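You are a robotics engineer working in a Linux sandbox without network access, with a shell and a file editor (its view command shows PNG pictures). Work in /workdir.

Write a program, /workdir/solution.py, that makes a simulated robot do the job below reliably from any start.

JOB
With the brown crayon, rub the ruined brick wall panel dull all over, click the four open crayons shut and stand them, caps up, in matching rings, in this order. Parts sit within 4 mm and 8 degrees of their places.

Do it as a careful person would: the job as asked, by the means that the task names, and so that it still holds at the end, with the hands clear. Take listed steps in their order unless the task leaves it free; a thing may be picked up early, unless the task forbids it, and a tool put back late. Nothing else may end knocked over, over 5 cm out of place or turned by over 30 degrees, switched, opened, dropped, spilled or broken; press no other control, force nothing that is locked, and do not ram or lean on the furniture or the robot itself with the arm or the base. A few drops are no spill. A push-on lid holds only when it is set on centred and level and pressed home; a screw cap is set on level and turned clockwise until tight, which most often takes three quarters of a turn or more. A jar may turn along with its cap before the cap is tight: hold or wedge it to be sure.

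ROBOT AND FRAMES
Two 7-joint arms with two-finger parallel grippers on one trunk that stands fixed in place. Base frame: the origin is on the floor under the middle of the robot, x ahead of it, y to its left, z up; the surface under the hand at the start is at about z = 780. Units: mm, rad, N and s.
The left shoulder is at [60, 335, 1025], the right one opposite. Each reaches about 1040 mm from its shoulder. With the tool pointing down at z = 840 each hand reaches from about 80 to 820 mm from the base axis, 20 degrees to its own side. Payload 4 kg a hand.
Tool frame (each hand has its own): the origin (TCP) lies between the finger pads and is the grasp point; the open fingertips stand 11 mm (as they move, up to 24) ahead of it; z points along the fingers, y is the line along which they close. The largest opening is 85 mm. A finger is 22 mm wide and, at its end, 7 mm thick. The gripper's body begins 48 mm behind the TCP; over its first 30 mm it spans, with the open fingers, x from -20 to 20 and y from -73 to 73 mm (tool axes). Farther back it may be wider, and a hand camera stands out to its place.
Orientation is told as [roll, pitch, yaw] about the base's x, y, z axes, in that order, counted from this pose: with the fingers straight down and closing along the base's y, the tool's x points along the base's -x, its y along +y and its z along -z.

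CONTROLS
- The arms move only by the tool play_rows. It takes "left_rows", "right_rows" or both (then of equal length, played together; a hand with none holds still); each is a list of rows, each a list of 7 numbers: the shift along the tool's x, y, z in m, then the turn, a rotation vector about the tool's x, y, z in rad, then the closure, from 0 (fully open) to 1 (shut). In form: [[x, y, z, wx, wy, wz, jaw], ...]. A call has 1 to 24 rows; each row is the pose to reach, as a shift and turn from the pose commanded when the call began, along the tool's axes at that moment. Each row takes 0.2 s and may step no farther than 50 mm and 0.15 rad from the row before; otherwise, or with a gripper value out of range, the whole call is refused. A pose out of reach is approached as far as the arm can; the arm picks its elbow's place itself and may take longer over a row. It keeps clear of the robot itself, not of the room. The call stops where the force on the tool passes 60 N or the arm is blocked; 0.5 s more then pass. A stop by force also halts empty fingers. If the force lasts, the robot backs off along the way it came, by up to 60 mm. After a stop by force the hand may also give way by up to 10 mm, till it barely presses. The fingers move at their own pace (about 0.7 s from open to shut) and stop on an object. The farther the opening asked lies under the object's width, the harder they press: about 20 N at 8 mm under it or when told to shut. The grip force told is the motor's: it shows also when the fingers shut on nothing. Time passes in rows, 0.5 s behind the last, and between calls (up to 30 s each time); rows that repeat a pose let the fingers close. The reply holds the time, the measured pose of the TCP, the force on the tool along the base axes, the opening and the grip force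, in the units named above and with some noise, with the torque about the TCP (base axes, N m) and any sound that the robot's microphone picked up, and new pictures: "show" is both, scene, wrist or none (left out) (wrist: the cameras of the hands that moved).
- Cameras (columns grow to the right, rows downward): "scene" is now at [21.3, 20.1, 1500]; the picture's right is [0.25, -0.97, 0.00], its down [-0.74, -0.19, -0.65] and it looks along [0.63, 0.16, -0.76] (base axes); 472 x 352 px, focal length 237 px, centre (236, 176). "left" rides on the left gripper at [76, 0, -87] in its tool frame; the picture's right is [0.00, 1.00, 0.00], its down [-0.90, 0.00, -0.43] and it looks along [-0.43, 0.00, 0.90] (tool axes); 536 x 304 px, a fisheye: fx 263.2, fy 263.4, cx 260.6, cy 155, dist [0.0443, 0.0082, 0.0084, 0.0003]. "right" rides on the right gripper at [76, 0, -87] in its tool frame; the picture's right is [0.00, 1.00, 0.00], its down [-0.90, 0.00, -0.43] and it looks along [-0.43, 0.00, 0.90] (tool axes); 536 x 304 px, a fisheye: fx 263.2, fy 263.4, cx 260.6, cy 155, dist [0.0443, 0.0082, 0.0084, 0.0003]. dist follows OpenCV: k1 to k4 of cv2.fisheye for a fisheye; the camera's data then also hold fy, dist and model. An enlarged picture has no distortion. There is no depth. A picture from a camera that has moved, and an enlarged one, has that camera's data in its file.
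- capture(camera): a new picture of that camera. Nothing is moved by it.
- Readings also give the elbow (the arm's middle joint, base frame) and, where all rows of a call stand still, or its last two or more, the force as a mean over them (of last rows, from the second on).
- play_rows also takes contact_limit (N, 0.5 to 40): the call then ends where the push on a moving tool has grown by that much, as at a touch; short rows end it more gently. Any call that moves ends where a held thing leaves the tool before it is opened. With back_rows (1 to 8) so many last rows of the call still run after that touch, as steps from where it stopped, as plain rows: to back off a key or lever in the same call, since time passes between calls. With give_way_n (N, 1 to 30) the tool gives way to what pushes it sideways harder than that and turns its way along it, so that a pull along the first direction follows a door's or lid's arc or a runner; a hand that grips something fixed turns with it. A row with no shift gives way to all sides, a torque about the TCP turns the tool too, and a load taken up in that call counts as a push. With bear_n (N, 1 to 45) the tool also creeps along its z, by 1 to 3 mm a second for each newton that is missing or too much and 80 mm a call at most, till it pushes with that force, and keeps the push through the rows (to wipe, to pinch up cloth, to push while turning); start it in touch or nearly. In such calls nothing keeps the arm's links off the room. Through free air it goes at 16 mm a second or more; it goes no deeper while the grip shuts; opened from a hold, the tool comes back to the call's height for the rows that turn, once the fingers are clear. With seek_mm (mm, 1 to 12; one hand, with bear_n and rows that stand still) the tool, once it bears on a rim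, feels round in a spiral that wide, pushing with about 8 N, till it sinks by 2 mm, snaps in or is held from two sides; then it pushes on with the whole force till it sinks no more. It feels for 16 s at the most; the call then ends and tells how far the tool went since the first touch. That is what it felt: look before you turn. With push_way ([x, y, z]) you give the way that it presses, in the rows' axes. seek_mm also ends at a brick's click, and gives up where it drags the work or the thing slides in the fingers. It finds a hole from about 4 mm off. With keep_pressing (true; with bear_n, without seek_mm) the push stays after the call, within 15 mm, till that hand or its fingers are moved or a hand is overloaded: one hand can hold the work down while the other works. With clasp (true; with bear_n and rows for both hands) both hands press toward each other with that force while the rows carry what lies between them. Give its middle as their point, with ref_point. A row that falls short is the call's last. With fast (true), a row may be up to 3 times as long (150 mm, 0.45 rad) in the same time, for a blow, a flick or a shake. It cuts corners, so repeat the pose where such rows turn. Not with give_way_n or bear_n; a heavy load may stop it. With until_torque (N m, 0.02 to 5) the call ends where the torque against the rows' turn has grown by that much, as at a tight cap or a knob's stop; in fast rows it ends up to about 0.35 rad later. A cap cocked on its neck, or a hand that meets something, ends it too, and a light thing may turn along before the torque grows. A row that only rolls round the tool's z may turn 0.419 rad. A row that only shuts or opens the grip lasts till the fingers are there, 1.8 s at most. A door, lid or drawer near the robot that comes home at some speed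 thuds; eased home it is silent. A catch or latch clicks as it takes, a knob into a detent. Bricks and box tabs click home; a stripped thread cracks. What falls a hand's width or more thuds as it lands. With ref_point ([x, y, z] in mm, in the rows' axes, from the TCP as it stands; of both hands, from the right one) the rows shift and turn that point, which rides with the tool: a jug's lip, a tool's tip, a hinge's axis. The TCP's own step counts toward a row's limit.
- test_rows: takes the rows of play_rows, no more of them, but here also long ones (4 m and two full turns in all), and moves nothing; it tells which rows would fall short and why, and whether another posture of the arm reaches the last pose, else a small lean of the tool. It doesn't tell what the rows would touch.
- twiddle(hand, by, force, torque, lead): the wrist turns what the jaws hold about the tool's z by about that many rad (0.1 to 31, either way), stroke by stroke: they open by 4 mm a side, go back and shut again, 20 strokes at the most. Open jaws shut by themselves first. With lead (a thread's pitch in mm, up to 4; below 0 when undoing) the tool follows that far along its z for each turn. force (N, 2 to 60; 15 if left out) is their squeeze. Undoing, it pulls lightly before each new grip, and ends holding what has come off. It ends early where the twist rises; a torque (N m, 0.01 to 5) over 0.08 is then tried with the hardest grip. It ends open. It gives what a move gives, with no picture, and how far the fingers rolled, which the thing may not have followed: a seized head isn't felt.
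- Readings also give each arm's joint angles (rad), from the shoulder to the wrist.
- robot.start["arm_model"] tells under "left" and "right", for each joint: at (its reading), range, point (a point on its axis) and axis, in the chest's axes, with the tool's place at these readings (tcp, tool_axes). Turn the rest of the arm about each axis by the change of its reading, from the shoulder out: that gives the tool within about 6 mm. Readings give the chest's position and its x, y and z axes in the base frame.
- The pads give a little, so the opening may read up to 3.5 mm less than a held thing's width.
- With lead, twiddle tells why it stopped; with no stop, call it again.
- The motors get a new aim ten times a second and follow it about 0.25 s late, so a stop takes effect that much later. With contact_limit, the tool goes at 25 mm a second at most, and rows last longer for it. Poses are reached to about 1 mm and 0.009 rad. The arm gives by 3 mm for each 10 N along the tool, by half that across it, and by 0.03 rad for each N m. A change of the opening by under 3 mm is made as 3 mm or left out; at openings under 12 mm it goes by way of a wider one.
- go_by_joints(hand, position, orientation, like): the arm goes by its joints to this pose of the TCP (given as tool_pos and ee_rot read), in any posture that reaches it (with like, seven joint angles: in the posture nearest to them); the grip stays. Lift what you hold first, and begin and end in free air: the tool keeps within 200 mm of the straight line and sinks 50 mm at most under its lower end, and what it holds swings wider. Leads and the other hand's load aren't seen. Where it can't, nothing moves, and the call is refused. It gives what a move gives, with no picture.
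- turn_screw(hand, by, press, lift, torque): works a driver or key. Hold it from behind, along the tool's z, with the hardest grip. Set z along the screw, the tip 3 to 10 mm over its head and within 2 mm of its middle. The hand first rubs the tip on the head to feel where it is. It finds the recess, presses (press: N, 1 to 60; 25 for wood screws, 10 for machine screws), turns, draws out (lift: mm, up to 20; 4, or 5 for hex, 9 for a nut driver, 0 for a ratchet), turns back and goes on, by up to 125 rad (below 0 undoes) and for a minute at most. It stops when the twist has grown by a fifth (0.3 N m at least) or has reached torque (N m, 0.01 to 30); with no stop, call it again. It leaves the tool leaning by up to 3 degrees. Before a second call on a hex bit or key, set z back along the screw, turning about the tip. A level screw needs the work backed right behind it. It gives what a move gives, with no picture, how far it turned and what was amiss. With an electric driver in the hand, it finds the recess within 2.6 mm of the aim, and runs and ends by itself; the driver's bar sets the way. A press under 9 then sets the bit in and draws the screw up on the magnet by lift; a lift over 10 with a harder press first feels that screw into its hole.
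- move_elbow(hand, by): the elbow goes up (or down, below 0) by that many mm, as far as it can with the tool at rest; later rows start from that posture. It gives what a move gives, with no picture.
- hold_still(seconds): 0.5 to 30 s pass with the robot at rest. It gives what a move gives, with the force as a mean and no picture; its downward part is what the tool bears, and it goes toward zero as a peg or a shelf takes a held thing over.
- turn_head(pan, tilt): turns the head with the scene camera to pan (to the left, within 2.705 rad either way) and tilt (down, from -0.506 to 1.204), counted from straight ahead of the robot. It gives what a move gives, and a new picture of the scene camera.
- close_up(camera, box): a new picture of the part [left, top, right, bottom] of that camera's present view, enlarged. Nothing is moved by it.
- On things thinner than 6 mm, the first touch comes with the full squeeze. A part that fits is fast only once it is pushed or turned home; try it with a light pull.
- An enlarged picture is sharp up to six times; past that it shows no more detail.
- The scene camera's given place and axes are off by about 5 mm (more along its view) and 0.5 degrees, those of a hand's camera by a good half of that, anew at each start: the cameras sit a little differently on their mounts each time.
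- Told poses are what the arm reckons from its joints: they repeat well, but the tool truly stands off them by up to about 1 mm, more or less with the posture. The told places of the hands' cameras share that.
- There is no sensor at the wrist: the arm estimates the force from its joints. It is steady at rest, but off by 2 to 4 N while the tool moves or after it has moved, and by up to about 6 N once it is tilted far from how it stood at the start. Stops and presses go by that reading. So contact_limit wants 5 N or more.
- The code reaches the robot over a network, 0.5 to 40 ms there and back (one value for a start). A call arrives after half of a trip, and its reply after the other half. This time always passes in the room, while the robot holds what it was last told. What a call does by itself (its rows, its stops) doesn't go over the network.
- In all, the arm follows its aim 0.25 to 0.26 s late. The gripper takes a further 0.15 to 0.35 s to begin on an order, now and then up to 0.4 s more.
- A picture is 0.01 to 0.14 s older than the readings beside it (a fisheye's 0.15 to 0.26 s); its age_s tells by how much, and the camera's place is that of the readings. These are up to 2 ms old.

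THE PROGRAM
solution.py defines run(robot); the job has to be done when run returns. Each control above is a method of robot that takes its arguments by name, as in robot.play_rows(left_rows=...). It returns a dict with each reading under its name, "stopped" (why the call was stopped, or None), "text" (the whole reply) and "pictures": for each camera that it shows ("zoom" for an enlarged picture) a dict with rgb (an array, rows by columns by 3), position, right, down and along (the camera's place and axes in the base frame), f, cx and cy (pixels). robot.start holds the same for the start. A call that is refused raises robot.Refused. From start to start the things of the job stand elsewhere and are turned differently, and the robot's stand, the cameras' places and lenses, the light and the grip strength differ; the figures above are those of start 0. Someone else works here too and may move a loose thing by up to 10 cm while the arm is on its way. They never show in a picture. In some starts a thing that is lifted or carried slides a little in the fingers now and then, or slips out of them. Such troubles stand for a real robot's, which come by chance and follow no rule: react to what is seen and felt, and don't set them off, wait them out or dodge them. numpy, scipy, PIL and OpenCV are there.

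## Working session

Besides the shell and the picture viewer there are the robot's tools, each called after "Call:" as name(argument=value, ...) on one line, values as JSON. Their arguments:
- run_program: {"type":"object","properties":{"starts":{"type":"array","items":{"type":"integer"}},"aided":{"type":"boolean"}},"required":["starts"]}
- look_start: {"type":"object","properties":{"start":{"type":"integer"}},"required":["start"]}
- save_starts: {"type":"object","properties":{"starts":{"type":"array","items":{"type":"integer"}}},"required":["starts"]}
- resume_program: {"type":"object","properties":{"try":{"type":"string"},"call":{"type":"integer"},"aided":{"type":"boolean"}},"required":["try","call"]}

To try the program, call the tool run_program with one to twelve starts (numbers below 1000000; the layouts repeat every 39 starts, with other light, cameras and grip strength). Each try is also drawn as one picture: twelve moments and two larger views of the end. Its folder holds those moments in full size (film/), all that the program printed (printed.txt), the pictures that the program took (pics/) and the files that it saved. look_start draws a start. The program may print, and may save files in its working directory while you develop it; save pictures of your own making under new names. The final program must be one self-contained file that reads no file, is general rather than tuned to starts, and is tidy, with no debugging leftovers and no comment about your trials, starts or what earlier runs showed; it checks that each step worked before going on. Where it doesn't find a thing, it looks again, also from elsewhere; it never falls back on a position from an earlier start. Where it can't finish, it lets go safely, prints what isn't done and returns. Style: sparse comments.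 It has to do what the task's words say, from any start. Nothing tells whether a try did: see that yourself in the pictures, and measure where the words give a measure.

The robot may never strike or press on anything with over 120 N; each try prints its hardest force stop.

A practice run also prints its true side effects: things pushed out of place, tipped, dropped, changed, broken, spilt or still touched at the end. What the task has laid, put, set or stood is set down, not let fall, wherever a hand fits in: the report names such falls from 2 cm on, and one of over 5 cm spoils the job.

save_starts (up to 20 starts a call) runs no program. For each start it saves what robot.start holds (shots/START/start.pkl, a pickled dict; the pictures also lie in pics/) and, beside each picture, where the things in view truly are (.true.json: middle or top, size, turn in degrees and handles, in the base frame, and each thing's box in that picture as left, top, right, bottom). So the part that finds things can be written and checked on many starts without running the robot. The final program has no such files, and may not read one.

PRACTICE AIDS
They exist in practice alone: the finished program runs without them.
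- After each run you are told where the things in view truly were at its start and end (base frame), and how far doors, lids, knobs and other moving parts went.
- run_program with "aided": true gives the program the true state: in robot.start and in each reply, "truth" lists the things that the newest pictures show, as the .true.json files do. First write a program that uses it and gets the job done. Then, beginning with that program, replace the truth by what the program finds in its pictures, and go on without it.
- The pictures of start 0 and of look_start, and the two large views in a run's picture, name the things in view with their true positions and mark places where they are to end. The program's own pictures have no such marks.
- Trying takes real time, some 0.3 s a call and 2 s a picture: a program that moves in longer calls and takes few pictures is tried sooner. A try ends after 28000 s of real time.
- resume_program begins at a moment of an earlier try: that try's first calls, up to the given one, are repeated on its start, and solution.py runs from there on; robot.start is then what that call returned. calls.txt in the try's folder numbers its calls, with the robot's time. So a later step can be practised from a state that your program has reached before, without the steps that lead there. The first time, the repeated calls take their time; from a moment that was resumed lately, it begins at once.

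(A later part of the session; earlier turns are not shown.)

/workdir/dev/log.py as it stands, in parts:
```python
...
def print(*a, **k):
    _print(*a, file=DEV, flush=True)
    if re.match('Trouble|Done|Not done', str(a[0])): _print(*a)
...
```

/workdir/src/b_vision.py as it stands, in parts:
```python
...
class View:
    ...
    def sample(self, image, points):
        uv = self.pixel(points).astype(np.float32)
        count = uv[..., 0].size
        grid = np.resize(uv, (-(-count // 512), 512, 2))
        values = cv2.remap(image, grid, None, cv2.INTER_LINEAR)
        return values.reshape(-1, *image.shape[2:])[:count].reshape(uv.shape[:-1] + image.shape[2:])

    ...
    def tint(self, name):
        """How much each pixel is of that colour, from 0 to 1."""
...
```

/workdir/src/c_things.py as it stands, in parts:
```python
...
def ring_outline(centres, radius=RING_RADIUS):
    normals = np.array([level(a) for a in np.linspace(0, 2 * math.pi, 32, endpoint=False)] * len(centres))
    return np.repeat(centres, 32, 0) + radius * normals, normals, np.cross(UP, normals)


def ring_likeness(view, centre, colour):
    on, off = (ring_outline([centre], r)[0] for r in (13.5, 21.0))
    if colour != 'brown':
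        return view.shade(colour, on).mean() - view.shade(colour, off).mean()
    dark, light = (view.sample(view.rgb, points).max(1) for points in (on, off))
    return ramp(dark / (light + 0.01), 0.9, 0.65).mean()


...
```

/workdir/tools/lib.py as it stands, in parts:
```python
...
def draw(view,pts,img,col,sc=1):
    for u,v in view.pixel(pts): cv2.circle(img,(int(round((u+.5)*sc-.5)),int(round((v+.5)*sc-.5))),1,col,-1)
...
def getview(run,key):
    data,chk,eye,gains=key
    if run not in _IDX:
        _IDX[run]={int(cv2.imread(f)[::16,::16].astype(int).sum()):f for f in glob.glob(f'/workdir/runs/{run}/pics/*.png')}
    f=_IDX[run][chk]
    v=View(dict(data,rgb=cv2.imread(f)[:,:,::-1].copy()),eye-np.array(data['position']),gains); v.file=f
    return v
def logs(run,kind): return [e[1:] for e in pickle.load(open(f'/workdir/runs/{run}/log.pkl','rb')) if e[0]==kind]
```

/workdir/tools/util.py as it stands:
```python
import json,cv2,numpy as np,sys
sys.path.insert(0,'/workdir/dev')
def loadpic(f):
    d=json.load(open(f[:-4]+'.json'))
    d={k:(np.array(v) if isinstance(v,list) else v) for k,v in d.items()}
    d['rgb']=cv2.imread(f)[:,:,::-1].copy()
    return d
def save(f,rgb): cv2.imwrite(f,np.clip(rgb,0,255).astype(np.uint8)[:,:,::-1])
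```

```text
truly, at the start (base frame, mm): brown crayon middle [580.0, -103.0, 794.0], turned -128.0 degrees; ruined brick wall panel middle [714.0, -45.0, 790.0], turned -104.0 degrees; crayon stand middle [710.0, 195.0, 810.0], turned -90.0 degrees; red crayon middle [605.0, 165.0, 794.0], turned 0.0 degrees; green crayon middle [550.0, 165.0, 794.0], turned 0.0 degrees; yellow crayon middle [825.0, -170.0, 794.0], turned 0.0 degrees; red crayon cap middle [680.0, 90.0, 794.0], turned 90.0 degrees; brown crayon cap middle [680.0, -190.0, 806.0], turned -90.0 degrees; green crayon cap middle [565.0, 40.0, 794.0], turned 90.0 degrees; yellow crayon cap middle [750.0, -160.0, 794.0], turned 90.0 degrees; green crayon stick middle [550.0, 126.0, 794.0], slid to 14.0 (shut 0.0, open 28.0); green crayon twist knob middle [550.0, 217.0, 794.0], turned to 630.0 degrees (shut 0.0, open 1260.0); red crayon stick middle [605.0, 126.0, 794.0], slid to 14.0 (shut 0.0, open 28.0); red crayon twist knob middle [605.0, 217.0, 794.0], turned to 630.0 degrees (shut 0.0, open 1260.0); brown crayon twist knob middle [547.0, -144.0, 794.0], turned to 1260.0 degrees (shut 0.0, open 1260.0); wet paste panel middle [570.0, -325.0, 782.0], turned -96.0 degrees
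truly, at the end (base frame, mm): brown crayon middle [685.0, 170.0, 856.0], turned 12.0 degrees; ruined brick wall panel middle [714.0, -45.0, 790.0], turned -104.0 degrees; crayon stand middle [711.0, 195.0, 810.0], turned -91.0 degrees; red crayon middle [686.0, 220.0, 856.0], turned 99.0 degrees; green crayon middle [736.0, 220.0, 856.0], turned 94.0 degrees; yellow crayon middle [736.0, 170.0, 856.0], turned 62.0 degrees; red crayon cap middle [686.0, 220.0, 911.0], turned -99.0 degrees; brown crayon cap middle [685.0, 170.0, 911.0], turned 49.0 degrees; green crayon cap middle [736.0, 220.0, 911.0], turned -107.0 degrees; yellow crayon cap middle [736.0, 170.0, 911.0], turned -108.0 degrees; wet paste panel middle [570.0, -325.0, 782.0], turned -96.0 degrees; glazed brick panel middle [575.0, 330.0, 782.0], turned -85.0 degrees; heat tool middle [649.0, -524.0, 807.0], turned -102.0 degrees; blank grey board middle [565.0, 480.0, 781.0], turned -93.0 degrees; backing board middle [670.0, 345.0, 781.0], turned -94.0 degrees; powdered panel middle [750.0, -330.0, 782.0], turned -82.0 degrees
truly, parts that move: green crayon stick slides from 0 (shut) to 28 (open) mm: 14 at the start, 14 to 14 on the way, 14 at the end; green crayon twist knob turns from 0 (shut) to 1260 (open) degrees: 630 at the start, 630 to 630 on the way, 630 at the end; red crayon stick slides from 0 (shut) to 28 (open) mm: 14 at the start, 14 to 14 on the way, 14 at the end; red crayon twist knob turns from 0 (shut) to 1260 (open) degrees: 630 at the start, 630 to 630 on the way, 630 at the end; brown crayon twist knob turns from 0 (shut) to 1260 (open) degrees: 1260 at the start, 1236.7 to 1260 on the way, 1236.7 at the end; brown crayon stick slides from 0 (shut) to 28 (open) mm: 28 at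 the start, 27.5 to 28 on the way, 27.5 at the end; yellow crayon twist knob turns from 0 (shut) to 1260 (open) degrees: 630 at the start, 630 to 630 on the way, 630 at the end; yellow crayon stick slides from 0 (shut) to 28 (open) mm: 14 at the start, 14 to 14 on the way, 14 at the end
Trouble: the yellow ring is not where it was.
Done.

start 102: the program ran to its end; ended at 1353 s after 733 calls; force stops 0; side effects: none; picture: runs/030_start102/film.png
truly, at the start (base frame, mm): brown crayon middle [529.0, -104.0, 794.0], turned -128.0 degrees; ruined brick wall panel middle [664.0, -45.0, 790.0], turned -104.0 degrees; crayon stand middle [660.0, 195.0, 810.0], turned -90.0 degrees; red crayon middle [555.0, 165.0, 794.0], turned 0.0 degrees; green crayon middle [500.0, 165.0, 794.0], turned 0.0 degrees; yellow crayon middle [775.0, -170.0, 794.0], turned 0.0 degrees; red crayon cap middle [630.0, 90.0, 794.0], turned 90.0 degrees; brown crayon cap middle [630.0, -190.0, 806.0], turned -90.0 degrees; green crayon cap middle [515.0, 40.0, 794.0], turned 90.0 degrees; yellow crayon cap middle [700.0, -160.0, 794.0], turned 90.0 degrees; brown crayon twist knob middle [497.0, -144.0, 794.0], turned to 1260.0 degrees (shut 0.0, open 1260.0); wet paste panel middle [520.0, -325.0, 782.0], turned -96.0 degrees; brown crayon stick middle [563.0, -62.0, 794.0], slid to 28.0 (shut 0.0, open 28.0); green crayon twist knob middle [500.0, 217.0, 794.0], turned to 630.0 degrees (shut 0.0, open 1260.0); green crayon stick middle [500.0, 126.0, 794.0], slid to 14.0 (shut 0.0, open 28.0); red crayon twist knob middle [555.0, 217.0, 794.0], turned to 630.0 degrees (shut 0.0, open 1260.0)
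truly, at the end (base frame, mm): brown crayon middle [635.0, 170.0, 856.0], turned 11.0 degrees; ruined brick wall panel middle [664.0, -45.0, 790.0], turned -104.0 degrees; crayon stand middle [660.0, 195.0, 810.0], turned -90.0 degrees; red crayon middle [635.0, 220.0, 856.0], turned 97.0 degrees; green crayon middle [685.0, 220.0, 856.0], turned 94.0 degrees; yellow crayon middle [685.0, 171.0, 856.0], turned 94.0 degrees; red crayon cap middle [635.0, 220.0, 911.0], turned -100.0 degrees; brown crayon cap middle [635.0, 170.0, 911.0], turned 48.0 degrees; green crayon cap middle [685.0, 220.0, 911.0], turned -106.0 degrees; yellow crayon cap middle [685.0, 171.0, 911.0], turned -107.0 degrees; wet paste panel middle [520.0, -325.0, 782.0], turned -96.0 degrees; heat tool switch middle [595.0, -541.0, 840.0], slid to 0.0 (shut 0.0, open 14.0); red crayon stick middle [635.0, 220.0, 895.0], slid to 14.0 (shut 0.0, open 28.0); heat tool middle [599.0, -524.0, 807.0], turned -102.0 degrees; glazed brick panel middle [525.0, 330.0, 782.0], turned -85.0 degrees; brown crayon stick middle [635.0, 170.0, 909.0], slid to 27.8 (shut 0.0, open 28.0)
truly, parts that move: brown crayon twist knob turns from 0 (shut) to 1260 (open) degrees: 1260 at the start, 1250.4 to 1260 on the way, 1250.4 at the end; brown crayon stick slides from 0 (shut) to 28 (open) mm: 28 at the start, 27.8 to 28 on the way, 27.8 at the end; green crayon twist knob turns from 0 (shut) to 1260 (open) degrees: 630 at the start, 630 to 630 on the way, 630 at the end; green crayon stick slides from 0 (shut) to 28 (open) mm: 14 at the start, 14 to 14 on the way, 14 at the end; red crayon twist knob turns from 0 (shut) to 1260 (open) degrees: 630 at the start, 630 to 630 on the way, 630 at the end; heat tool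 switch slides from 0 (shut) to 14 (open) mm: 0 at the start, 0 to 0 on the way, 0 at the end; red crayon stick slides from 0 (shut) to 28 (open) mm: 14 at the start, 14 to 14 on the way, 14 at the end; yellow crayon twist knob turns from 0 (shut) to 1260 (open) degrees: 630 at the start, 630 to 630 on the way, 630 at the end
Done.

start 103: the program ran to its end; ended at 1440 s after 776 calls; force stops 0; side effects: none; picture: runs/030_start103/film.png
truly, at the start (base frame, mm): brown crayon middle [580.0, -103.0, 794.0], turned -128.0 degrees; ruined brick wall panel middle [714.0, -45.0, 790.0], turned -104.0 degrees; crayon stand middle [710.0, 195.0, 810.0], turned -90.0 degrees; red crayon middle [605.0, 165.0, 794.0], turned 0.0 degrees; green crayon middle [550.0, 165.0, 794.0], turned 0.0 degrees; yellow crayon middle [825.0, -170.0, 794.0], turned 0.0 degrees; red crayon cap middle [680.0, 90.0, 794.0], turned 90.0 degrees; brown crayon cap middle [680.0, -190.0, 806.0], turned -90.0 degrees; green crayon cap middle [565.0, 40.0, 794.0], turned 90.0 degrees; yellow crayon cap middle [750.0, -160.0, 794.0], turned 90.0 degrees; green crayon stick middle [550.0, 126.0, 794.0], slid to 14.0 (shut 0.0, open 28.0); green crayon twist knob middle [550.0, 217.0, 794.0], turned to 630.0 degrees (shut 0.0, open 1260.0); red crayon stick middle [605.0, 126.0, 794.0], slid to 14.0 (shut 0.0, open 28.0); red crayon twist knob middle [605.0, 217.0, 794.0], turned to 630.0 degrees (shut 0.0, open 1260.0); brown crayon twist knob middle [547.0, -144.0, 794.0], turned to 1260.0 degrees (shut 0.0, open 1260.0); glazed brick panel middle [575.0, 330.0, 782.0], turned -85.0 degrees
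truly, at the end (base frame, mm): brown crayon middle [685.0, 170.0, 856.0], turned 8.0 degrees; ruined brick wall panel middle [714.0, -45.0, 790.0], turned -104.0 degrees; crayon stand middle [710.0, 195.0, 810.0], turned -90.0 degrees; red crayon middle [685.0, 220.0, 856.0], turned 95.0 degrees; green crayon middle [735.0, 220.0, 856.0], turned 94.0 degrees; yellow crayon middle [734.0, 170.0, 856.0], turned 63.0 degrees; red crayon cap middle [685.0, 220.0, 911.0], turned -106.0 degrees; brown crayon cap middle [685.0, 170.0, 911.0], turned 46.0 degrees; green crayon cap middle [735.0, 220.0, 911.0], turned -106.0 degrees; yellow crayon cap middle [734.0, 170.0, 911.0], turned -105.0 degrees; wet paste panel middle [570.0, -325.0, 782.0], turned -96.0 degrees; glazed brick panel middle [575.0, 330.0, 782.0], turned -85.0 degrees; heat tool switch middle [646.0, -541.0, 840.0], slid to 0.0 (shut 0.0, open 14.0); heat tool middle [649.0, -524.0, 807.0], turned -102.0 degrees; red crayon stick middle [685.0, 220.0, 895.0], slid to 14.0 (shut 0.0, open 28.0); blank grey board middle [565.0, 480.0, 781.0], turned -93.0 degrees
truly, parts that move: green crayon stick slides from 0 (shut) to 28 (open) mm: 14 at the start, 14 to 14 on the way, 14 at the end; green crayon twist knob turns from 0 (shut) to 1260 (open) degrees: 630 at the start, 630 to 630 on the way, 630 at the end; red crayon stick slides from 0 (shut) to 28 (open) mm: 14 at the start, 14 to 14 on the way, 14 at the end; red crayon twist knob turns from 0 (shut) to 1260 (open) degrees: 630 at the start, 630 to 630 on the way, 630 at the end; brown crayon twist knob turns from 0 (shut) to 1260 (open) degrees: 1260 at the start, 1246.3 to 1260 on the way, 1246.3 at the end; brown crayon stick slides from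 0 (shut) to 28 (open) mm: 28 at the start, 27.7 to 28 on the way, 27.7 at the end; yellow crayon twist knob turns from 0 (shut) to 1260 (open) degrees: 630 at the start, 630 to 630 on the way, 630 at the end; yellow crayon stick slides from 0 (shut) to 28 (open) mm: 14 at the start, 14 to 14 on the way, 14 at the end
Trouble: the crayon gave way on the panel.
Done.

start 104: the program ran to its end; ended at 1800 s after 1028 calls; force stops 0; side effects: none; picture: runs/030_start104/film.png
truly, at the start (base frame, mm): brown crayon middle [529.0, -104.0, 794.0], turned -128.0 degrees; ruined brick wall panel middle [664.0, -45.0, 790.0], turned -104.0 degrees; crayon stand middle [660.0, 195.0, 810.0], turned -90.0 degrees; red crayon middle [555.0, 165.0, 794.0], turned 0.0 degrees; green crayon middle [500.0, 165.0, 794.0], turned 0.0 degrees; yellow crayon middle [775.0, -170.0, 794.0], turned 0.0 degrees; red crayon cap middle [630.0, 90.0, 794.0], turned 90.0 degrees; brown crayon cap middle [630.0, -190.0, 806.0], turned -90.0 degrees; green crayon cap middle [515.0, 40.0, 794.0], turned 90.0 degrees; yellow crayon cap middle [700.0, -160.0, 794.0], turned 90.0 degrees; brown crayon twist knob middle [497.0, -144.0, 794.0], turned to 1260.0 degrees (shut 0.0, open 1260.0); green crayon stick middle [500.0, 126.0, 794.0], slid to 14.0 (shut 0.0, open 28.0); red crayon stick middle [555.0, 126.0, 794.0], slid to 14.0 (shut 0.0, open 28.0); green crayon twist knob middle [500.0, 217.0, 794.0], turned to 630.0 degrees (shut 0.0, open 1260.0); brown crayon stick middle [563.0, -62.0, 794.0], slid to 28.0 (shut 0.0, open 28.0); wet paste panel middle [520.0, -325.0, 782.0], turned -96.0 degrees
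truly, at the end (base frame, mm): brown crayon middle [372.0, 240.0, 787.0], turned 135.0 degrees; ruined brick wall panel middle [668.0, -46.0, 790.0], turned -107.0 degrees; crayon stand middle [660.0, 195.0, 810.0], turned -90.0 degrees; red crayon middle [341.0, 351.0, 787.0], turned 135.0 degrees; green crayon middle [685.0, 220.0, 856.0], turned 93.0 degrees; yellow crayon middle [359.0, 300.0, 787.0], turned 135.0 degrees; red crayon cap middle [380.0, 390.0, 787.0], turned -45.0 degrees; brown crayon cap middle [411.0, 279.0, 787.0], turned 135.0 degrees; green crayon cap middle [685.0, 220.0, 911.0], turned -107.0 degrees; yellow crayon cap middle [398.0, 339.0, 787.0], turned -45.0 degrees; red crayon twist knob middle [304.0, 314.0, 787.0], turned to 630.0 degrees (shut 0.0, open 1260.0); yellow crayon twist knob middle [322.0, 263.0, 787.0], turned to 630.0 degrees (shut 0.0, open 1260.0); brown crayon twist knob middle [335.0, 203.0, 787.0], turned to 1248.2 degrees (shut 0.0, open 1260.0); glazed brick panel middle [525.0, 330.0, 782.0], turned -85.0 degrees; wet paste panel middle [520.0, -325.0, 782.0], turned -96.0 degrees; blank grey board middle [515.0, 480.0, 781.0], turned -93.0 degrees
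truly, parts that move: brown crayon twist knob turns from 0 (shut) to 1260 (open) degrees: 1260 at the start, 1248.2 to 1260 on the way, 1248.2 at the end; green crayon stick slides from 0 (shut) to 28 (open) mm: 14 at the start, 14 to 14 on the way, 14 at the end; red crayon stick slides from 0 (shut) to 28 (open) mm: 14 at the start, 14 to 14 on the way, 14 at the end; green crayon twist knob turns from 0 (shut) to 1260 (open) degrees: 630 at the start, 630 to 630 on the way, 630 at the end; brown crayon stick slides from 0 (shut) to 28 (open) mm: 28 at the start, 27.7 to 28 on the way, 27.7 at the end; heat tool switch slides from 0 (shut) to 14 (open) mm: 0 at the start, 0 to 0 on the way, 0 at the end; red crayon twist knob turns from 0 (shut) to 1260 (open) degrees: 630 at the start, 630 to 630 on the way, 630 at the end; yellow crayon twist knob turns from 0 (shut) to 1260 (open) degrees: 630 at the start, 630 to 630 on the way, 630 at the end
Trouble: the panel has moved.
Trouble: the yellow cap did not click.
Trouble: the yellow ring is not where it was.
Trouble: the yellow ring is not where it was.
Trouble: the yellow ring is not where it was.
Trouble: the yellow ring is not where it was.
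Trouble: the yellow ring is not where it was.
Trouble: the yellow ring is not where it was.
Not done: standing the yellow crayon, standing the red crayon, standing the brown crayon.

start 105: the program ran to its end; ended at 1393 s after 779 calls; force stops 0; side effects: none; picture: runs/030_start105/film.png
truly, at the start (base frame, mm): brown crayon middle [530.0, -103.0, 794.0], turned -128.0 degrees; ruined brick wall panel middle [664.0, -45.0, 790.0], turned -104.0 degrees; crayon stand middle [660.0, 195.0, 810.0], turned -90.0 degrees; red crayon middle [555.0, 165.0, 794.0], turned 0.0 degrees; green crayon middle [500.0, 165.0, 794.0], turned 0.0 degrees; yellow crayon middle [775.0, -170.0, 794.0], turned 0.0 degrees; red crayon cap middle [630.0, 90.0, 794.0], turned 90.0 degrees; brown crayon cap middle [630.0, -190.0, 806.0], turned -90.0 degrees; green crayon cap middle [515.0, 40.0, 794.0], turned 90.0 degrees; yellow crayon cap middle [700.0, -160.0, 794.0], turned 90.0 degrees; brown crayon twist knob middle [497.0, -144.0, 794.0], turned to 1260.0 degrees (shut 0.0, open 1260.0); wet paste panel middle [520.0, -325.0, 782.0], turned -96.0 degrees; green crayon stick middle [500.0, 126.0, 794.0], slid to 14.0 (shut 0.0, open 28.0); green crayon twist knob middle [500.0, 217.0, 794.0], turned to 630.0 degrees (shut 0.0, open 1260.0); red crayon stick middle [555.0, 126.0, 794.0], slid to 14.0 (shut 0.0, open 28.0); brown crayon stick middle [563.0, -62.0, 794.0], slid to 28.0 (shut 0.0, open 28.0)
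truly, at the end (base frame, mm): brown crayon middle [635.0, 170.0, 856.0], turned 12.0 degrees; ruined brick wall panel middle [664.0, -46.0, 790.0], turned -104.0 degrees; crayon stand middle [660.0, 195.0, 810.0], turned -90.0 degrees; red crayon middle [635.0, 220.0, 856.0], turned 95.0 degrees; green crayon middle [684.0, 220.0, 856.0], turned 96.0 degrees; yellow crayon middle [685.0, 170.0, 856.0], turned 95.0 degrees; red crayon cap middle [635.0, 220.0, 911.0], turned -105.0 degrees; brown crayon cap middle [635.0, 170.0, 911.0], turned 50.0 degrees; green crayon cap middle [684.0, 220.0, 911.0], turned -105.0 degrees; yellow crayon cap middle [685.0, 170.0, 911.0], turned -108.0 degrees; wet paste panel middle [520.0, -325.0, 782.0], turned -96.0 degrees; heat tool switch middle [596.0, -541.0, 840.0], slid to 0.0 (shut 0.0, open 14.0); heat tool middle [599.0, -524.0, 807.0], turned -102.0 degrees; red crayon stick middle [635.0, 220.0, 895.0], slid to 14.0 (shut 0.0, open 28.0); glazed brick panel middle [525.0, 330.0, 782.0], turned -85.0 degrees; brown crayon stick middle [635.0, 170.0, 909.0], slid to 27.8 (shut 0.0, open 28.0)
truly, parts that move: brown crayon twist knob turns from 0 (shut) to 1260 (open) degrees: 1260 at the start, 1250.2 to 1260 on the way, 1250.3 at the end; green crayon stick slides from 0 (shut) to 28 (open) mm: 14 at the start, 14 to 14 on the way, 14 at the end; green crayon twist knob turns from 0 (shut) to 1260 (open) degrees: 630 at the start, 630 to 630 on the way, 630 at the end; red crayon stick slides from 0 (shut) to 28 (open) mm: 14 at the start, 14 to 14 on the way, 14 at the end; brown crayon stick slides from 0 (shut) to 28 (open) mm: 28 at the start, 27.8 to 28 on the way, 27.8 at the end; heat tool switch slides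 from 0 (shut) to 14 (open) mm: 0 at the start, 0 to 0 on the way, 0 at the end; red crayon twist knob turns from 0 (shut) to 1260 (open) degrees: 630 at the start, 630 to 630 on the way, 630 at the end; yellow crayon twist knob turns from 0 (shut) to 1260 (open) degrees: 630 at the start, 630 to 630 on the way, 630 at the end
Trouble: the fingers did not get round the brown crayon.
Trouble: the fingers did not get round the brown crayon.
Done.

start 106: the program ran to its end; ended at 1313 s after 715 calls; force stops 0; side effects: none; picture: runs/030_start106/film.png
truly, at the start (base frame, mm): brown crayon middle [530.0, -103.0, 794.0], turned -128.0 degrees; ruined brick wall panel middle [664.0, -45.0, 790.0], turned -104.0 degrees; crayon stand middle [660.0, 195.0, 810.0], turned -90.0 degrees; red crayon middle [555.0, 165.0, 794.0], turned 0.0 degrees; green crayon middle [500.0, 165.0, 794.0], turned 0.0 degrees; yellow crayon middle [775.0, -170.0, 794.0], turned 0.0 degrees; red crayon cap middle [630.0, 90.0, 794.0], turned 90.0 degrees; brown crayon cap middle [630.0, -190.0, 806.0], turned -90.0 degrees; green crayon cap middle [515.0, 40.0, 794.0], turned 90.0 degrees; yellow crayon cap middle [700.0, -160.0, 794.0], turned 90.0 degrees; green crayon stick middle [500.0, 126.0, 794.0], slid to 14.0 (shut 0.0, open 28.0); green crayon twist knob middle [500.0, 217.0, 794.0], turned to 630.0 degrees (shut 0.0, open 1260.0); red crayon stick middle [555.0, 126.0, 794.0], slid to 14.0 (shut 0.0, open 28.0); red crayon twist knob middle [555.0, 217.0, 794.0], turned to 630.0 degrees (shut 0.0, open 1260.0); brown crayon twist knob middle [497.0, -144.0, 794.0], turned to 1260.0 degrees (shut 0.0, open 1260.0); glazed brick panel middle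 [525.0, 330.0, 782.0], turned -85.0 degrees
truly, at the end (base frame, mm): brown crayon middle [635.0, 171.0, 856.0], turned 10.0 degrees; ruined brick wall panel middle [665.0, -45.0, 790.0], turned -104.0 degrees; crayon stand middle [660.0, 195.0, 810.0], turned -90.0 degrees; red crayon middle [635.0, 220.0, 856.0], turned 92.0 degrees; green crayon middle [685.0, 221.0, 856.0], turned 90.0 degrees; yellow crayon middle [685.0, 171.0, 856.0], turned 71.0 degrees; red crayon cap middle [635.0, 220.0, 911.0], turned -106.0 degrees; brown crayon cap middle [635.0, 171.0, 911.0], turned 46.0 degrees; green crayon cap middle [685.0, 221.0, 911.0], turned -107.0 degrees; yellow crayon cap middle [685.0, 171.0, 911.0], turned -89.0 degrees; wet paste panel middle [520.0, -325.0, 782.0], turned -96.0 degrees; heat tool switch middle [596.0, -541.0, 840.0], slid to 0.0 (shut 0.0, open 14.0); red crayon stick middle [635.0, 220.0, 895.0], slid to 14.0 (shut 0.0, open 28.0); heat tool middle [599.0, -524.0, 807.0], turned -102.0 degrees; glazed brick panel middle [525.0, 330.0, 782.0], turned -85.0 degrees; brown crayon stick middle [635.0, 171.0, 909.0], slid to 27.9 (shut 0.0, open 28.0)
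truly, parts that move: green crayon stick slides from 0 (shut) to 28 (open) mm: 14 at the start, 14 to 14 on the way, 14 at the end; green crayon twist knob turns from 0 (shut) to 1260 (open) degrees: 630 at the start, 630 to 630 on the way, 630 at the end; red crayon stick slides from 0 (shut) to 28 (open) mm: 14 at the start, 14 to 14 on the way, 14 at the end; red crayon twist knob turns from 0 (shut) to 1260 (open) degrees: 630 at the start, 630 to 630 on the way, 630 at the end; brown crayon twist knob turns from 0 (shut) to 1260 (open) degrees: 1260 at the start, 1255.6 to 1260 on the way, 1255.6 at the end; heat tool switch slides from 0 (shut) to 14 (open) mm: 0 at the start, 0 to 0 on the way, 0 at the end; brown crayon stick slides from 0 (shut) to 28 (open) mm: 28 at the start, 27.9 to 28 on the way, 27.9 at the end; yellow crayon twist knob turns from 0 (shut) to 1260 (open) degrees: 630 at the start, 630 to 630 on the way, 630 at the end
Done.

start 107: the program ran to its end; ended at 1310 s after 715 calls; force stops 0; side effects: none; picture: runs/030_start107/film.png
truly, at the start (base frame, mm): brown crayon middle [530.0, -103.0, 794.0], turned -128.0 degrees; ruined brick wall panel middle [664.0, -45.0, 790.0], turned -104.0 degrees; crayon stand middle [660.0, 195.0, 810.0], turned -90.0 degrees; red crayon middle [555.0, 165.0, 794.0], turned 0.0 degrees; green crayon middle [500.0, 165.0, 794.0], turned 0.0 degrees; yellow crayon middle [775.0, -170.0, 794.0], turned 0.0 degrees; red crayon cap middle [630.0, 90.0, 794.0], turned 90.0 degrees; brown crayon cap middle [630.0, -190.0, 806.0], turned -90.0 degrees; green crayon cap middle [515.0, 40.0, 794.0], turned 90.0 degrees; yellow crayon cap middle [700.0, -160.0, 794.0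], turned 90.0 degrees; green crayon stick middle [500.0, 126.0, 794.0], slid to 14.0 (shut 0.0, open 28.0); green crayon twist knob middle [500.0, 217.0, 794.0], turned to 630.0 degrees (shut 0.0, open 1260.0); red crayon stick middle [555.0, 126.0, 794.0], slid to 14.0 (shut 0.0, open 28.0); red crayon twist knob middle [555.0, 217.0, 794.0], turned to 630.0 degrees (shut 0.0, open 1260.0); glazed brick panel middle [525.0, 330.0, 782.0], turned -85.0 degrees; brown crayon twist knob middle [497.0, -144.0, 794.0], turned to 1260.0 degrees (shut 0.0, open 1260.0)
truly, at the end (base frame, mm): brown crayon middle [636.0, 170.0, 856.0], turned 5.0 degrees; ruined brick wall panel middle [664.0, -45.0, 790.0], turned -104.0 degrees; crayon stand middle [661.0, 195.0, 810.0], turned -90.0 degrees; red crayon middle [636.0, 220.0, 856.0], turned 96.0 degrees; green crayon middle [686.0, 221.0, 856.0], turned 95.0 degrees; yellow crayon middle [685.0, 170.0, 856.0], turned 66.0 degrees; red crayon cap middle [636.0, 220.0, 911.0], turned -106.0 degrees; brown crayon cap middle [636.0, 170.0, 911.0], turned 41.0 degrees; green crayon cap middle [686.0, 220.0, 911.0], turned -106.0 degrees; yellow crayon cap middle [685.0, 170.0, 911.0], turned -105.0 degrees; wet paste panel middle [520.0, -325.0, 782.0], turned -96.0 degrees; heat tool switch middle [596.0, -541.0, 840.0], slid to 0.0 (shut 0.0, open 14.0); heat tool middle [599.0, -524.0, 807.0], turned -102.0 degrees; red crayon stick middle [636.0, 220.0, 895.0], slid to 14.0 (shut 0.0, open 28.0); glazed brick panel middle [525.0, 330.0, 782.0], turned -85.0 degrees; brown crayon stick middle [636.0, 170.0, 908.0], slid to 27.5 (shut 0.0, open 28.0)
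truly, parts that move: green crayon stick slides from 0 (shut) to 28 (open) mm: 14 at the start, 14 to 14 on the way, 14 at the end; green crayon twist knob turns from 0 (shut) to 1260 (open) degrees: 630 at the start, 630 to 630 on the way, 630 at the end; red crayon stick slides from 0 (shut) to 28 (open) mm: 14 at the start, 14 to 14 on the way, 14 at the end; red crayon twist knob turns from 0 (shut) to 1260 (open) degrees: 630 at the start, 630 to 630 on the way, 630 at the end; brown crayon twist knob turns from 0 (shut) to 1260 (open) degrees: 1260 at the start, 1238.3 to 1260 on the way, 1238.3 at the end; brown crayon stick slides from 0 (shut) to 28 (open) mm: 28 at the start, 27.5 to 28 on the way, 27.5 at the end; yellow crayon twist knob turns from 0 (shut) to 1260 (open) degrees: 630 at the start, 630 to 630 on the way, 630 at the end; yellow crayon stick slides from 0 (shut) to 28 (open) mm: 14 at the start, 14 to 14 on the way, 14 at the end
Done.

start 108: the program ran to its end; ended at 1301 s after 704 calls; force stops 0; side effects: none; picture: runs/030_start108/film.png
truly, at the start (base frame, mm): brown crayon middle [529.0, -104.0, 794.0], turned -128.0 degrees; ruined brick wall panel middle [664.0, -45.0, 790.0], turned -104.0 degrees; crayon stand middle [660.0, 195.0, 810.0], turned -90.0 degrees; red crayon middle [555.0, 165.0, 794.0], turned 0.0 degrees; green crayon middle [500.0, 165.0, 794.0], turned 0.0 degrees; yellow crayon middle [775.0, -170.0, 794.0], turned 0.0 degrees; red crayon cap middle [630.0, 90.0, 794.0], turned 90.0 degrees; brown crayon cap middle [630.0, -190.0, 806.0], turned -90.0 degrees; green crayon cap middle [515.0, 40.0, 794.0], turned 90.0 degrees; yellow crayon cap middle [700.0, -160.0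, 794.0], turned 90.0 degrees; brown crayon twist knob middle [497.0, -144.0, 794.0], turned to 1260.0 degrees (shut 0.0, open 1260.0); green crayon stick middle [500.0, 126.0, 794.0], slid to 14.0 (shut 0.0, open 28.0); green crayon twist knob middle [500.0, 217.0, 794.0], turned to 630.0 degrees (shut 0.0, open 1260.0); wet paste panel middle [520.0, -325.0, 782.0], turned -96.0 degrees; red crayon stick middle [555.0, 126.0, 794.0], slid to 14.0 (shut 0.0, open 28.0); red crayon twist knob middle [555.0, 217.0, 794.0], turned to 630.0 degrees (shut 0.0, open 1260.0)
truly, at the end (base frame, mm): brown crayon middle [635.0, 171.0, 856.0], turned 11.0 degrees; ruined brick wall panel middle [664.0, -46.0, 790.0], turned -104.0 degrees; crayon stand middle [660.0, 195.0, 810.0], turned -90.0 degrees; red crayon middle [635.0, 220.0, 856.0], turned 95.0 degrees; green crayon middle [685.0, 220.0, 856.0], turned 95.0 degrees; yellow crayon middle [684.0, 170.0, 856.0], turned 66.0 degrees; red crayon cap middle [635.0, 220.0, 911.0], turned -107.0 degrees; brown crayon cap middle [635.0, 171.0, 911.0], turned 47.0 degrees; green crayon cap middle [685.0, 220.0, 911.0], turned -106.0 degrees; yellow crayon cap middle [684.0, 170.0, 911.0], turned -102.0 degrees; wet paste panel middle [520.0, -325.0, 782.0], turned -96.0 degrees; heat tool switch middle [595.0, -541.0, 840.0], slid to 0.0 (shut 0.0, open 14.0); red crayon stick middle [635.0, 220.0, 895.0], slid to 14.0 (shut 0.0, open 28.0); heat tool middle [599.0, -524.0, 807.0], turned -102.0 degrees; glazed brick panel middle [525.0, 330.0, 782.0], turned -85.0 degrees; brown crayon stick middle [635.0, 171.0, 909.0], slid to 27.8 (shut 0.0, open 28.0)
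truly, parts that move: brown crayon twist knob turns from 0 (shut) to 1260 (open) degrees: 1260 at the start, 1250.7 to 1260 on the way, 1250.9 at the end; green crayon stick slides from 0 (shut) to 28 (open) mm: 14 at the start, 14 to 14 on the way, 14 at the end; green crayon twist knob turns from 0 (shut) to 1260 (open) degrees: 630 at the start, 630 to 630 on the way, 630 at the end; red crayon stick slides from 0 (shut) to 28 (open) mm: 14 at the start, 14 to 14 on the way, 14 at the end; red crayon twist knob turns from 0 (shut) to 1260 (open) degrees: 630 at the start, 630 to 630 on the way, 630 at the end; heat tool switch slides from 0 (shut) to 14 (open) mm: 0 at the start, 0 to 0 on the way, 0 at the end; brown crayon stick slides from 0 (shut) to 28 (open) mm: 28 at the start, 27.8 to 28 on the way, 27.8 at the end; yellow crayon twist knob turns from 0 (shut) to 1260 (open) degrees: 630 at the start, 630 to 630 on the way, 630 at the end
Done.

start 109: the program ran to its end; ended at 1287 s after 694 calls; force stops 0; side effects: none; picture: runs/030_start109/film.png
truly, at the start (base frame, mm): brown crayon middle [529.0, -104.0, 794.0], turned -128.0 degrees; ruined brick wall panel middle [664.0, -45.0, 790.0], turned -104.0 degrees; crayon stand middle [660.0, 195.0, 810.0], turned -90.0 degrees; red crayon middle [555.0, 165.0, 794.0], turned 0.0 degrees; green crayon middle [500.0, 165.0, 794.0], turned 0.0 degrees; yellow crayon middle [775.0, -170.0, 794.0], turned 0.0 degrees; red crayon cap middle [630.0, 90.0, 794.0], turned 90.0 degrees; brown crayon cap middle [630.0, -190.0, 806.0], turned -90.0 degrees; green crayon cap middle [515.0, 40.0, 794.0], turned 90.0 degrees; yellow crayon cap middle [700.0, -160.0, 794.0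], turned 90.0 degrees; green crayon twist knob middle [500.0, 217.0, 794.0], turned to 630.0 degrees (shut 0.0, open 1260.0); green crayon stick middle [500.0, 126.0, 794.0], slid to 14.0 (shut 0.0, open 28.0); red crayon twist knob middle [555.0, 217.0, 794.0], turned to 630.0 degrees (shut 0.0, open 1260.0); red crayon stick middle [555.0, 126.0, 794.0], slid to 14.0 (shut 0.0, open 28.0); brown crayon twist knob middle [497.0, -144.0, 794.0], turned to 1260.0 degrees (shut 0.0, open 1260.0); glazed brick panel middle [525.0, 330.0, 782.0], turned -85.0 degrees
truly, at the end (base frame, mm): brown crayon middle [634.0, 170.0, 856.0], turned 12.0 degrees; ruined brick wall panel middle [601.0, -47.0, 790.0], turned -104.0 degrees; crayon stand middle [660.0, 195.0, 810.0], turned -90.0 degrees; red crayon middle [635.0, 220.0, 856.0], turned 93.0 degrees; green crayon middle [686.0, 219.0, 856.0], turned 94.0 degrees; yellow crayon middle [685.0, 169.0, 856.0], turned 65.0 degrees; red crayon cap middle [635.0, 220.0, 911.0], turned -106.0 degrees; brown crayon cap middle [634.0, 170.0, 911.0], turned 48.0 degrees; green crayon cap middle [685.0, 219.0, 911.0], turned -106.0 degrees; yellow crayon cap middle [685.0, 169.0, 911.0], turned -106.0 degrees; wet paste panel middle [520.0, -325.0, 782.0], turned -96.0 degrees; heat tool switch middle [595.0, -541.0, 840.0], slid to 0.0 (shut 0.0, open 14.0); heat tool middle [599.0, -524.0, 807.0], turned -102.0 degrees; red crayon stick middle [635.0, 220.0, 895.0], slid to 14.0 (shut 0.0, open 28.0); glazed brick panel middle [525.0, 330.0, 782.0], turned -85.0 degrees; brown crayon stick middle [634.0, 170.0, 908.0], slid to 27.5 (shut 0.0, open 28.0)
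truly, parts that move: green crayon twist knob turns from 0 (shut) to 1260 (open) degrees: 630 at the start, 630 to 630 on the way, 630 at the end; green crayon stick slides from 0 (shut) to 28 (open) mm: 14 at the start, 14 to 14 on the way, 14 at the end; red crayon twist knob turns from 0 (shut) to 1260 (open) degrees: 630 at the start, 630 to 630 on the way, 630 at the end; red crayon stick slides from 0 (shut) to 28 (open) mm: 14 at the start, 14 to 14 on the way, 14 at the end; brown crayon twist knob turns from 0 (shut) to 1260 (open) degrees: 1260 at the start, 1239 to 1260 on the way, 1239.2 at the end; brown crayon stick slides from 0 (shut) to 28 (open) mm: 28 at the start, 27.5 to 28 on the way, 27.5 at the end; yellow crayon twist knob turns from 0 (shut) to 1260 (open) degrees: 630 at the start, 630 to 630 on the way, 630 at the end; yellow crayon stick slides from 0 (shut) to 28 (open) mm: 14 at the start, 14 to 14 on the way, 14 at the end
Done.
```

```bash
cd /workdir; for r in 104 101; do echo "--- $r"; grep -n -B4 "Trouble: the yellow ring" runs/030_start$r/dev.txt | sed -E 's/prior-true \[[^]]*\] //' | cut -c1-150 | head -12; done; echo; grep -h "ring .* n[12]" runs/030_*/dev.txt | awk '{k=$2" "$3; s=$5; if(!(k in m)||s<m[k])m[k]=s; n[k]++; t[k]+=s} END{for(k in m)print k,m[k],t[k]/n[k],n[k]}' | sort
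cat > tools/tring.py <<'EOF'
exec(open('/workdir/tools/lib.py').read())
ims=[]
for run,idx in [a.split(':') for a in sys.argv[1:]]:
    L=[e for e in logs(run,'ring') if e[2]=='yellow']
    keys,centre,colour,T,n=L[int(idx)]
    for k in keys:
        v=getview(run,k); print(run,n,v.file[-14:],k[3],ring_likeness(v,centre,colour))
        im=np.uint8(np.clip(v.rgb,0,1)*255)[:,:,::-1].copy(); draw(v,ring_outline([centre])[0],im,(255,0,255))
        on=v.sample(v.rgb,ring_outline([centre],13.5)[0]); print('  hsv',np.median(cv2.cvtColor(on[None],cv2.COLOR_RGB2HSV)[0],0))
        ims.append(np.vstack([cv2.resize(im,(300,300)),cv2.resize(cv2.cvtColor(np.uint8(v.tint('yellow')*255),cv2.COLOR_GRAY2BGR),(300,300))]))
cv2.imwrite('/tmp/m.png',np.hstack(ims))
EOF
python3 tools/tring.py 030_start104:0 030_start104:1 030_start101:0 030_start101:1 030_start102:0
```

```text
--- 104
253-[785 1429s] took left yellow crayon roll 0.0 gap 14.5 38.3 [ 3.5  0.  28.9] [-7.   0.  -7.1] q [-0.4  0.9 -0.2  1.7 -0.3  1.3  2.8]
254-[789 1435s]   q [-0.4  0.9 -0.2  1.7 -0.3  1.3  2.8] [ 0.2  0.9 -0.2  0.9 -0.3  1.1  2.9]
255-   ring yellow n1 sc 0.95 [688.6 164.1] d [ 2.6 -6.1] err [ 3.6 -5.9]
256-   ring yellow n2 sc 0.36 [690.3 171.3] d [1.8 7.2] err [5.3 1.3]
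257:Trouble: the yellow ring is not where it was.
--
266-[829 1496s] took left yellow crayon roll 0.0 gap 14.5 39.2 [ 3.7 -0.  29. ] [-7.1  0.  -7. ] q [-0.3  0.8 -0.1  1.7 -0.3  1.3  2.8]
267-[833 1502s]   q [-0.3  0.8 -0.1  1.7 -0.3  1.3  2.8] [ 0.2  0.9 -0.3  0.9 -0.2  1.1  2.9]
268-   ring yellow n1 sc 0.95 [688.5 164.6] d [ 2.  -5.8] err [ 3.5 -5.4]
269-   ring yellow n2 sc 0.46 [690.2 171.1] d [1.7 6.5] err [5.2 1.1]
270:Trouble: the yellow ring is not where it was.
--
--- 101
201-   ring yellow n1 sc 0.97 [733.9 169.4] d [-3.9 -0.3] err [-2.1 -0.6]
202-   ring yellow n2 sc 0.63 [734.  169.9] d [0.2 0.5] err [-2.  -0.1]
203-[628 1161s]    held yellow crayon n2 sc 0.56 fit-true [-1.5 -6.4 -0.4 -7.  -0.5] 
204-   ring yellow n2 sc 0.47 [734.2 169.9] d [0.2 0.1] err [-1.8 -0.1]
205:Trouble: the yellow ring is not where it was.

brown n1 1.00 1 11
brown n2 0.76 0.940909 22
green n1 1.00 1 12
green n2 0.50 0.827692 26
red n1 1.00 1 11
red n2 0.57 0.879565 23
yellow n1 0.94 0.954444 18
yellow n2 0.36 0.741935 31
030_start104 790 s/851_zoom.png [0.98 1.01 1.02] 0.12419057
  hsv [39.08  0.61  0.78]
030_start104 794 s/854_zoom.png [0.99 1.   1.01] 0.07561967
  hsv [34.65  0.64  0.5 ]
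030_start104 794 s/855_zoom.png [0.98 1.01 1.02] 0.87438226
  hsv [40.42  0.78  0.56]
030_start101 624 s/680_zoom.png [0.96 1.   1.03] 0.6913926
  hsv [47.39  0.66  0.93]
030_start101 628 s/683_zoom.png [1. 1. 1.] 0.24599606
  hsv [38.69  0.69  0.49]
030_start101 628 s/684_zoom.png [0.96 1.   1.03] 0.9747617
  hsv [41.46  0.76  0.65]
030_start102 638 s/696_zoom.png [0.98 1.01 1.01] 0.70378244
  hsv [46.98  0.69  0.81]
```

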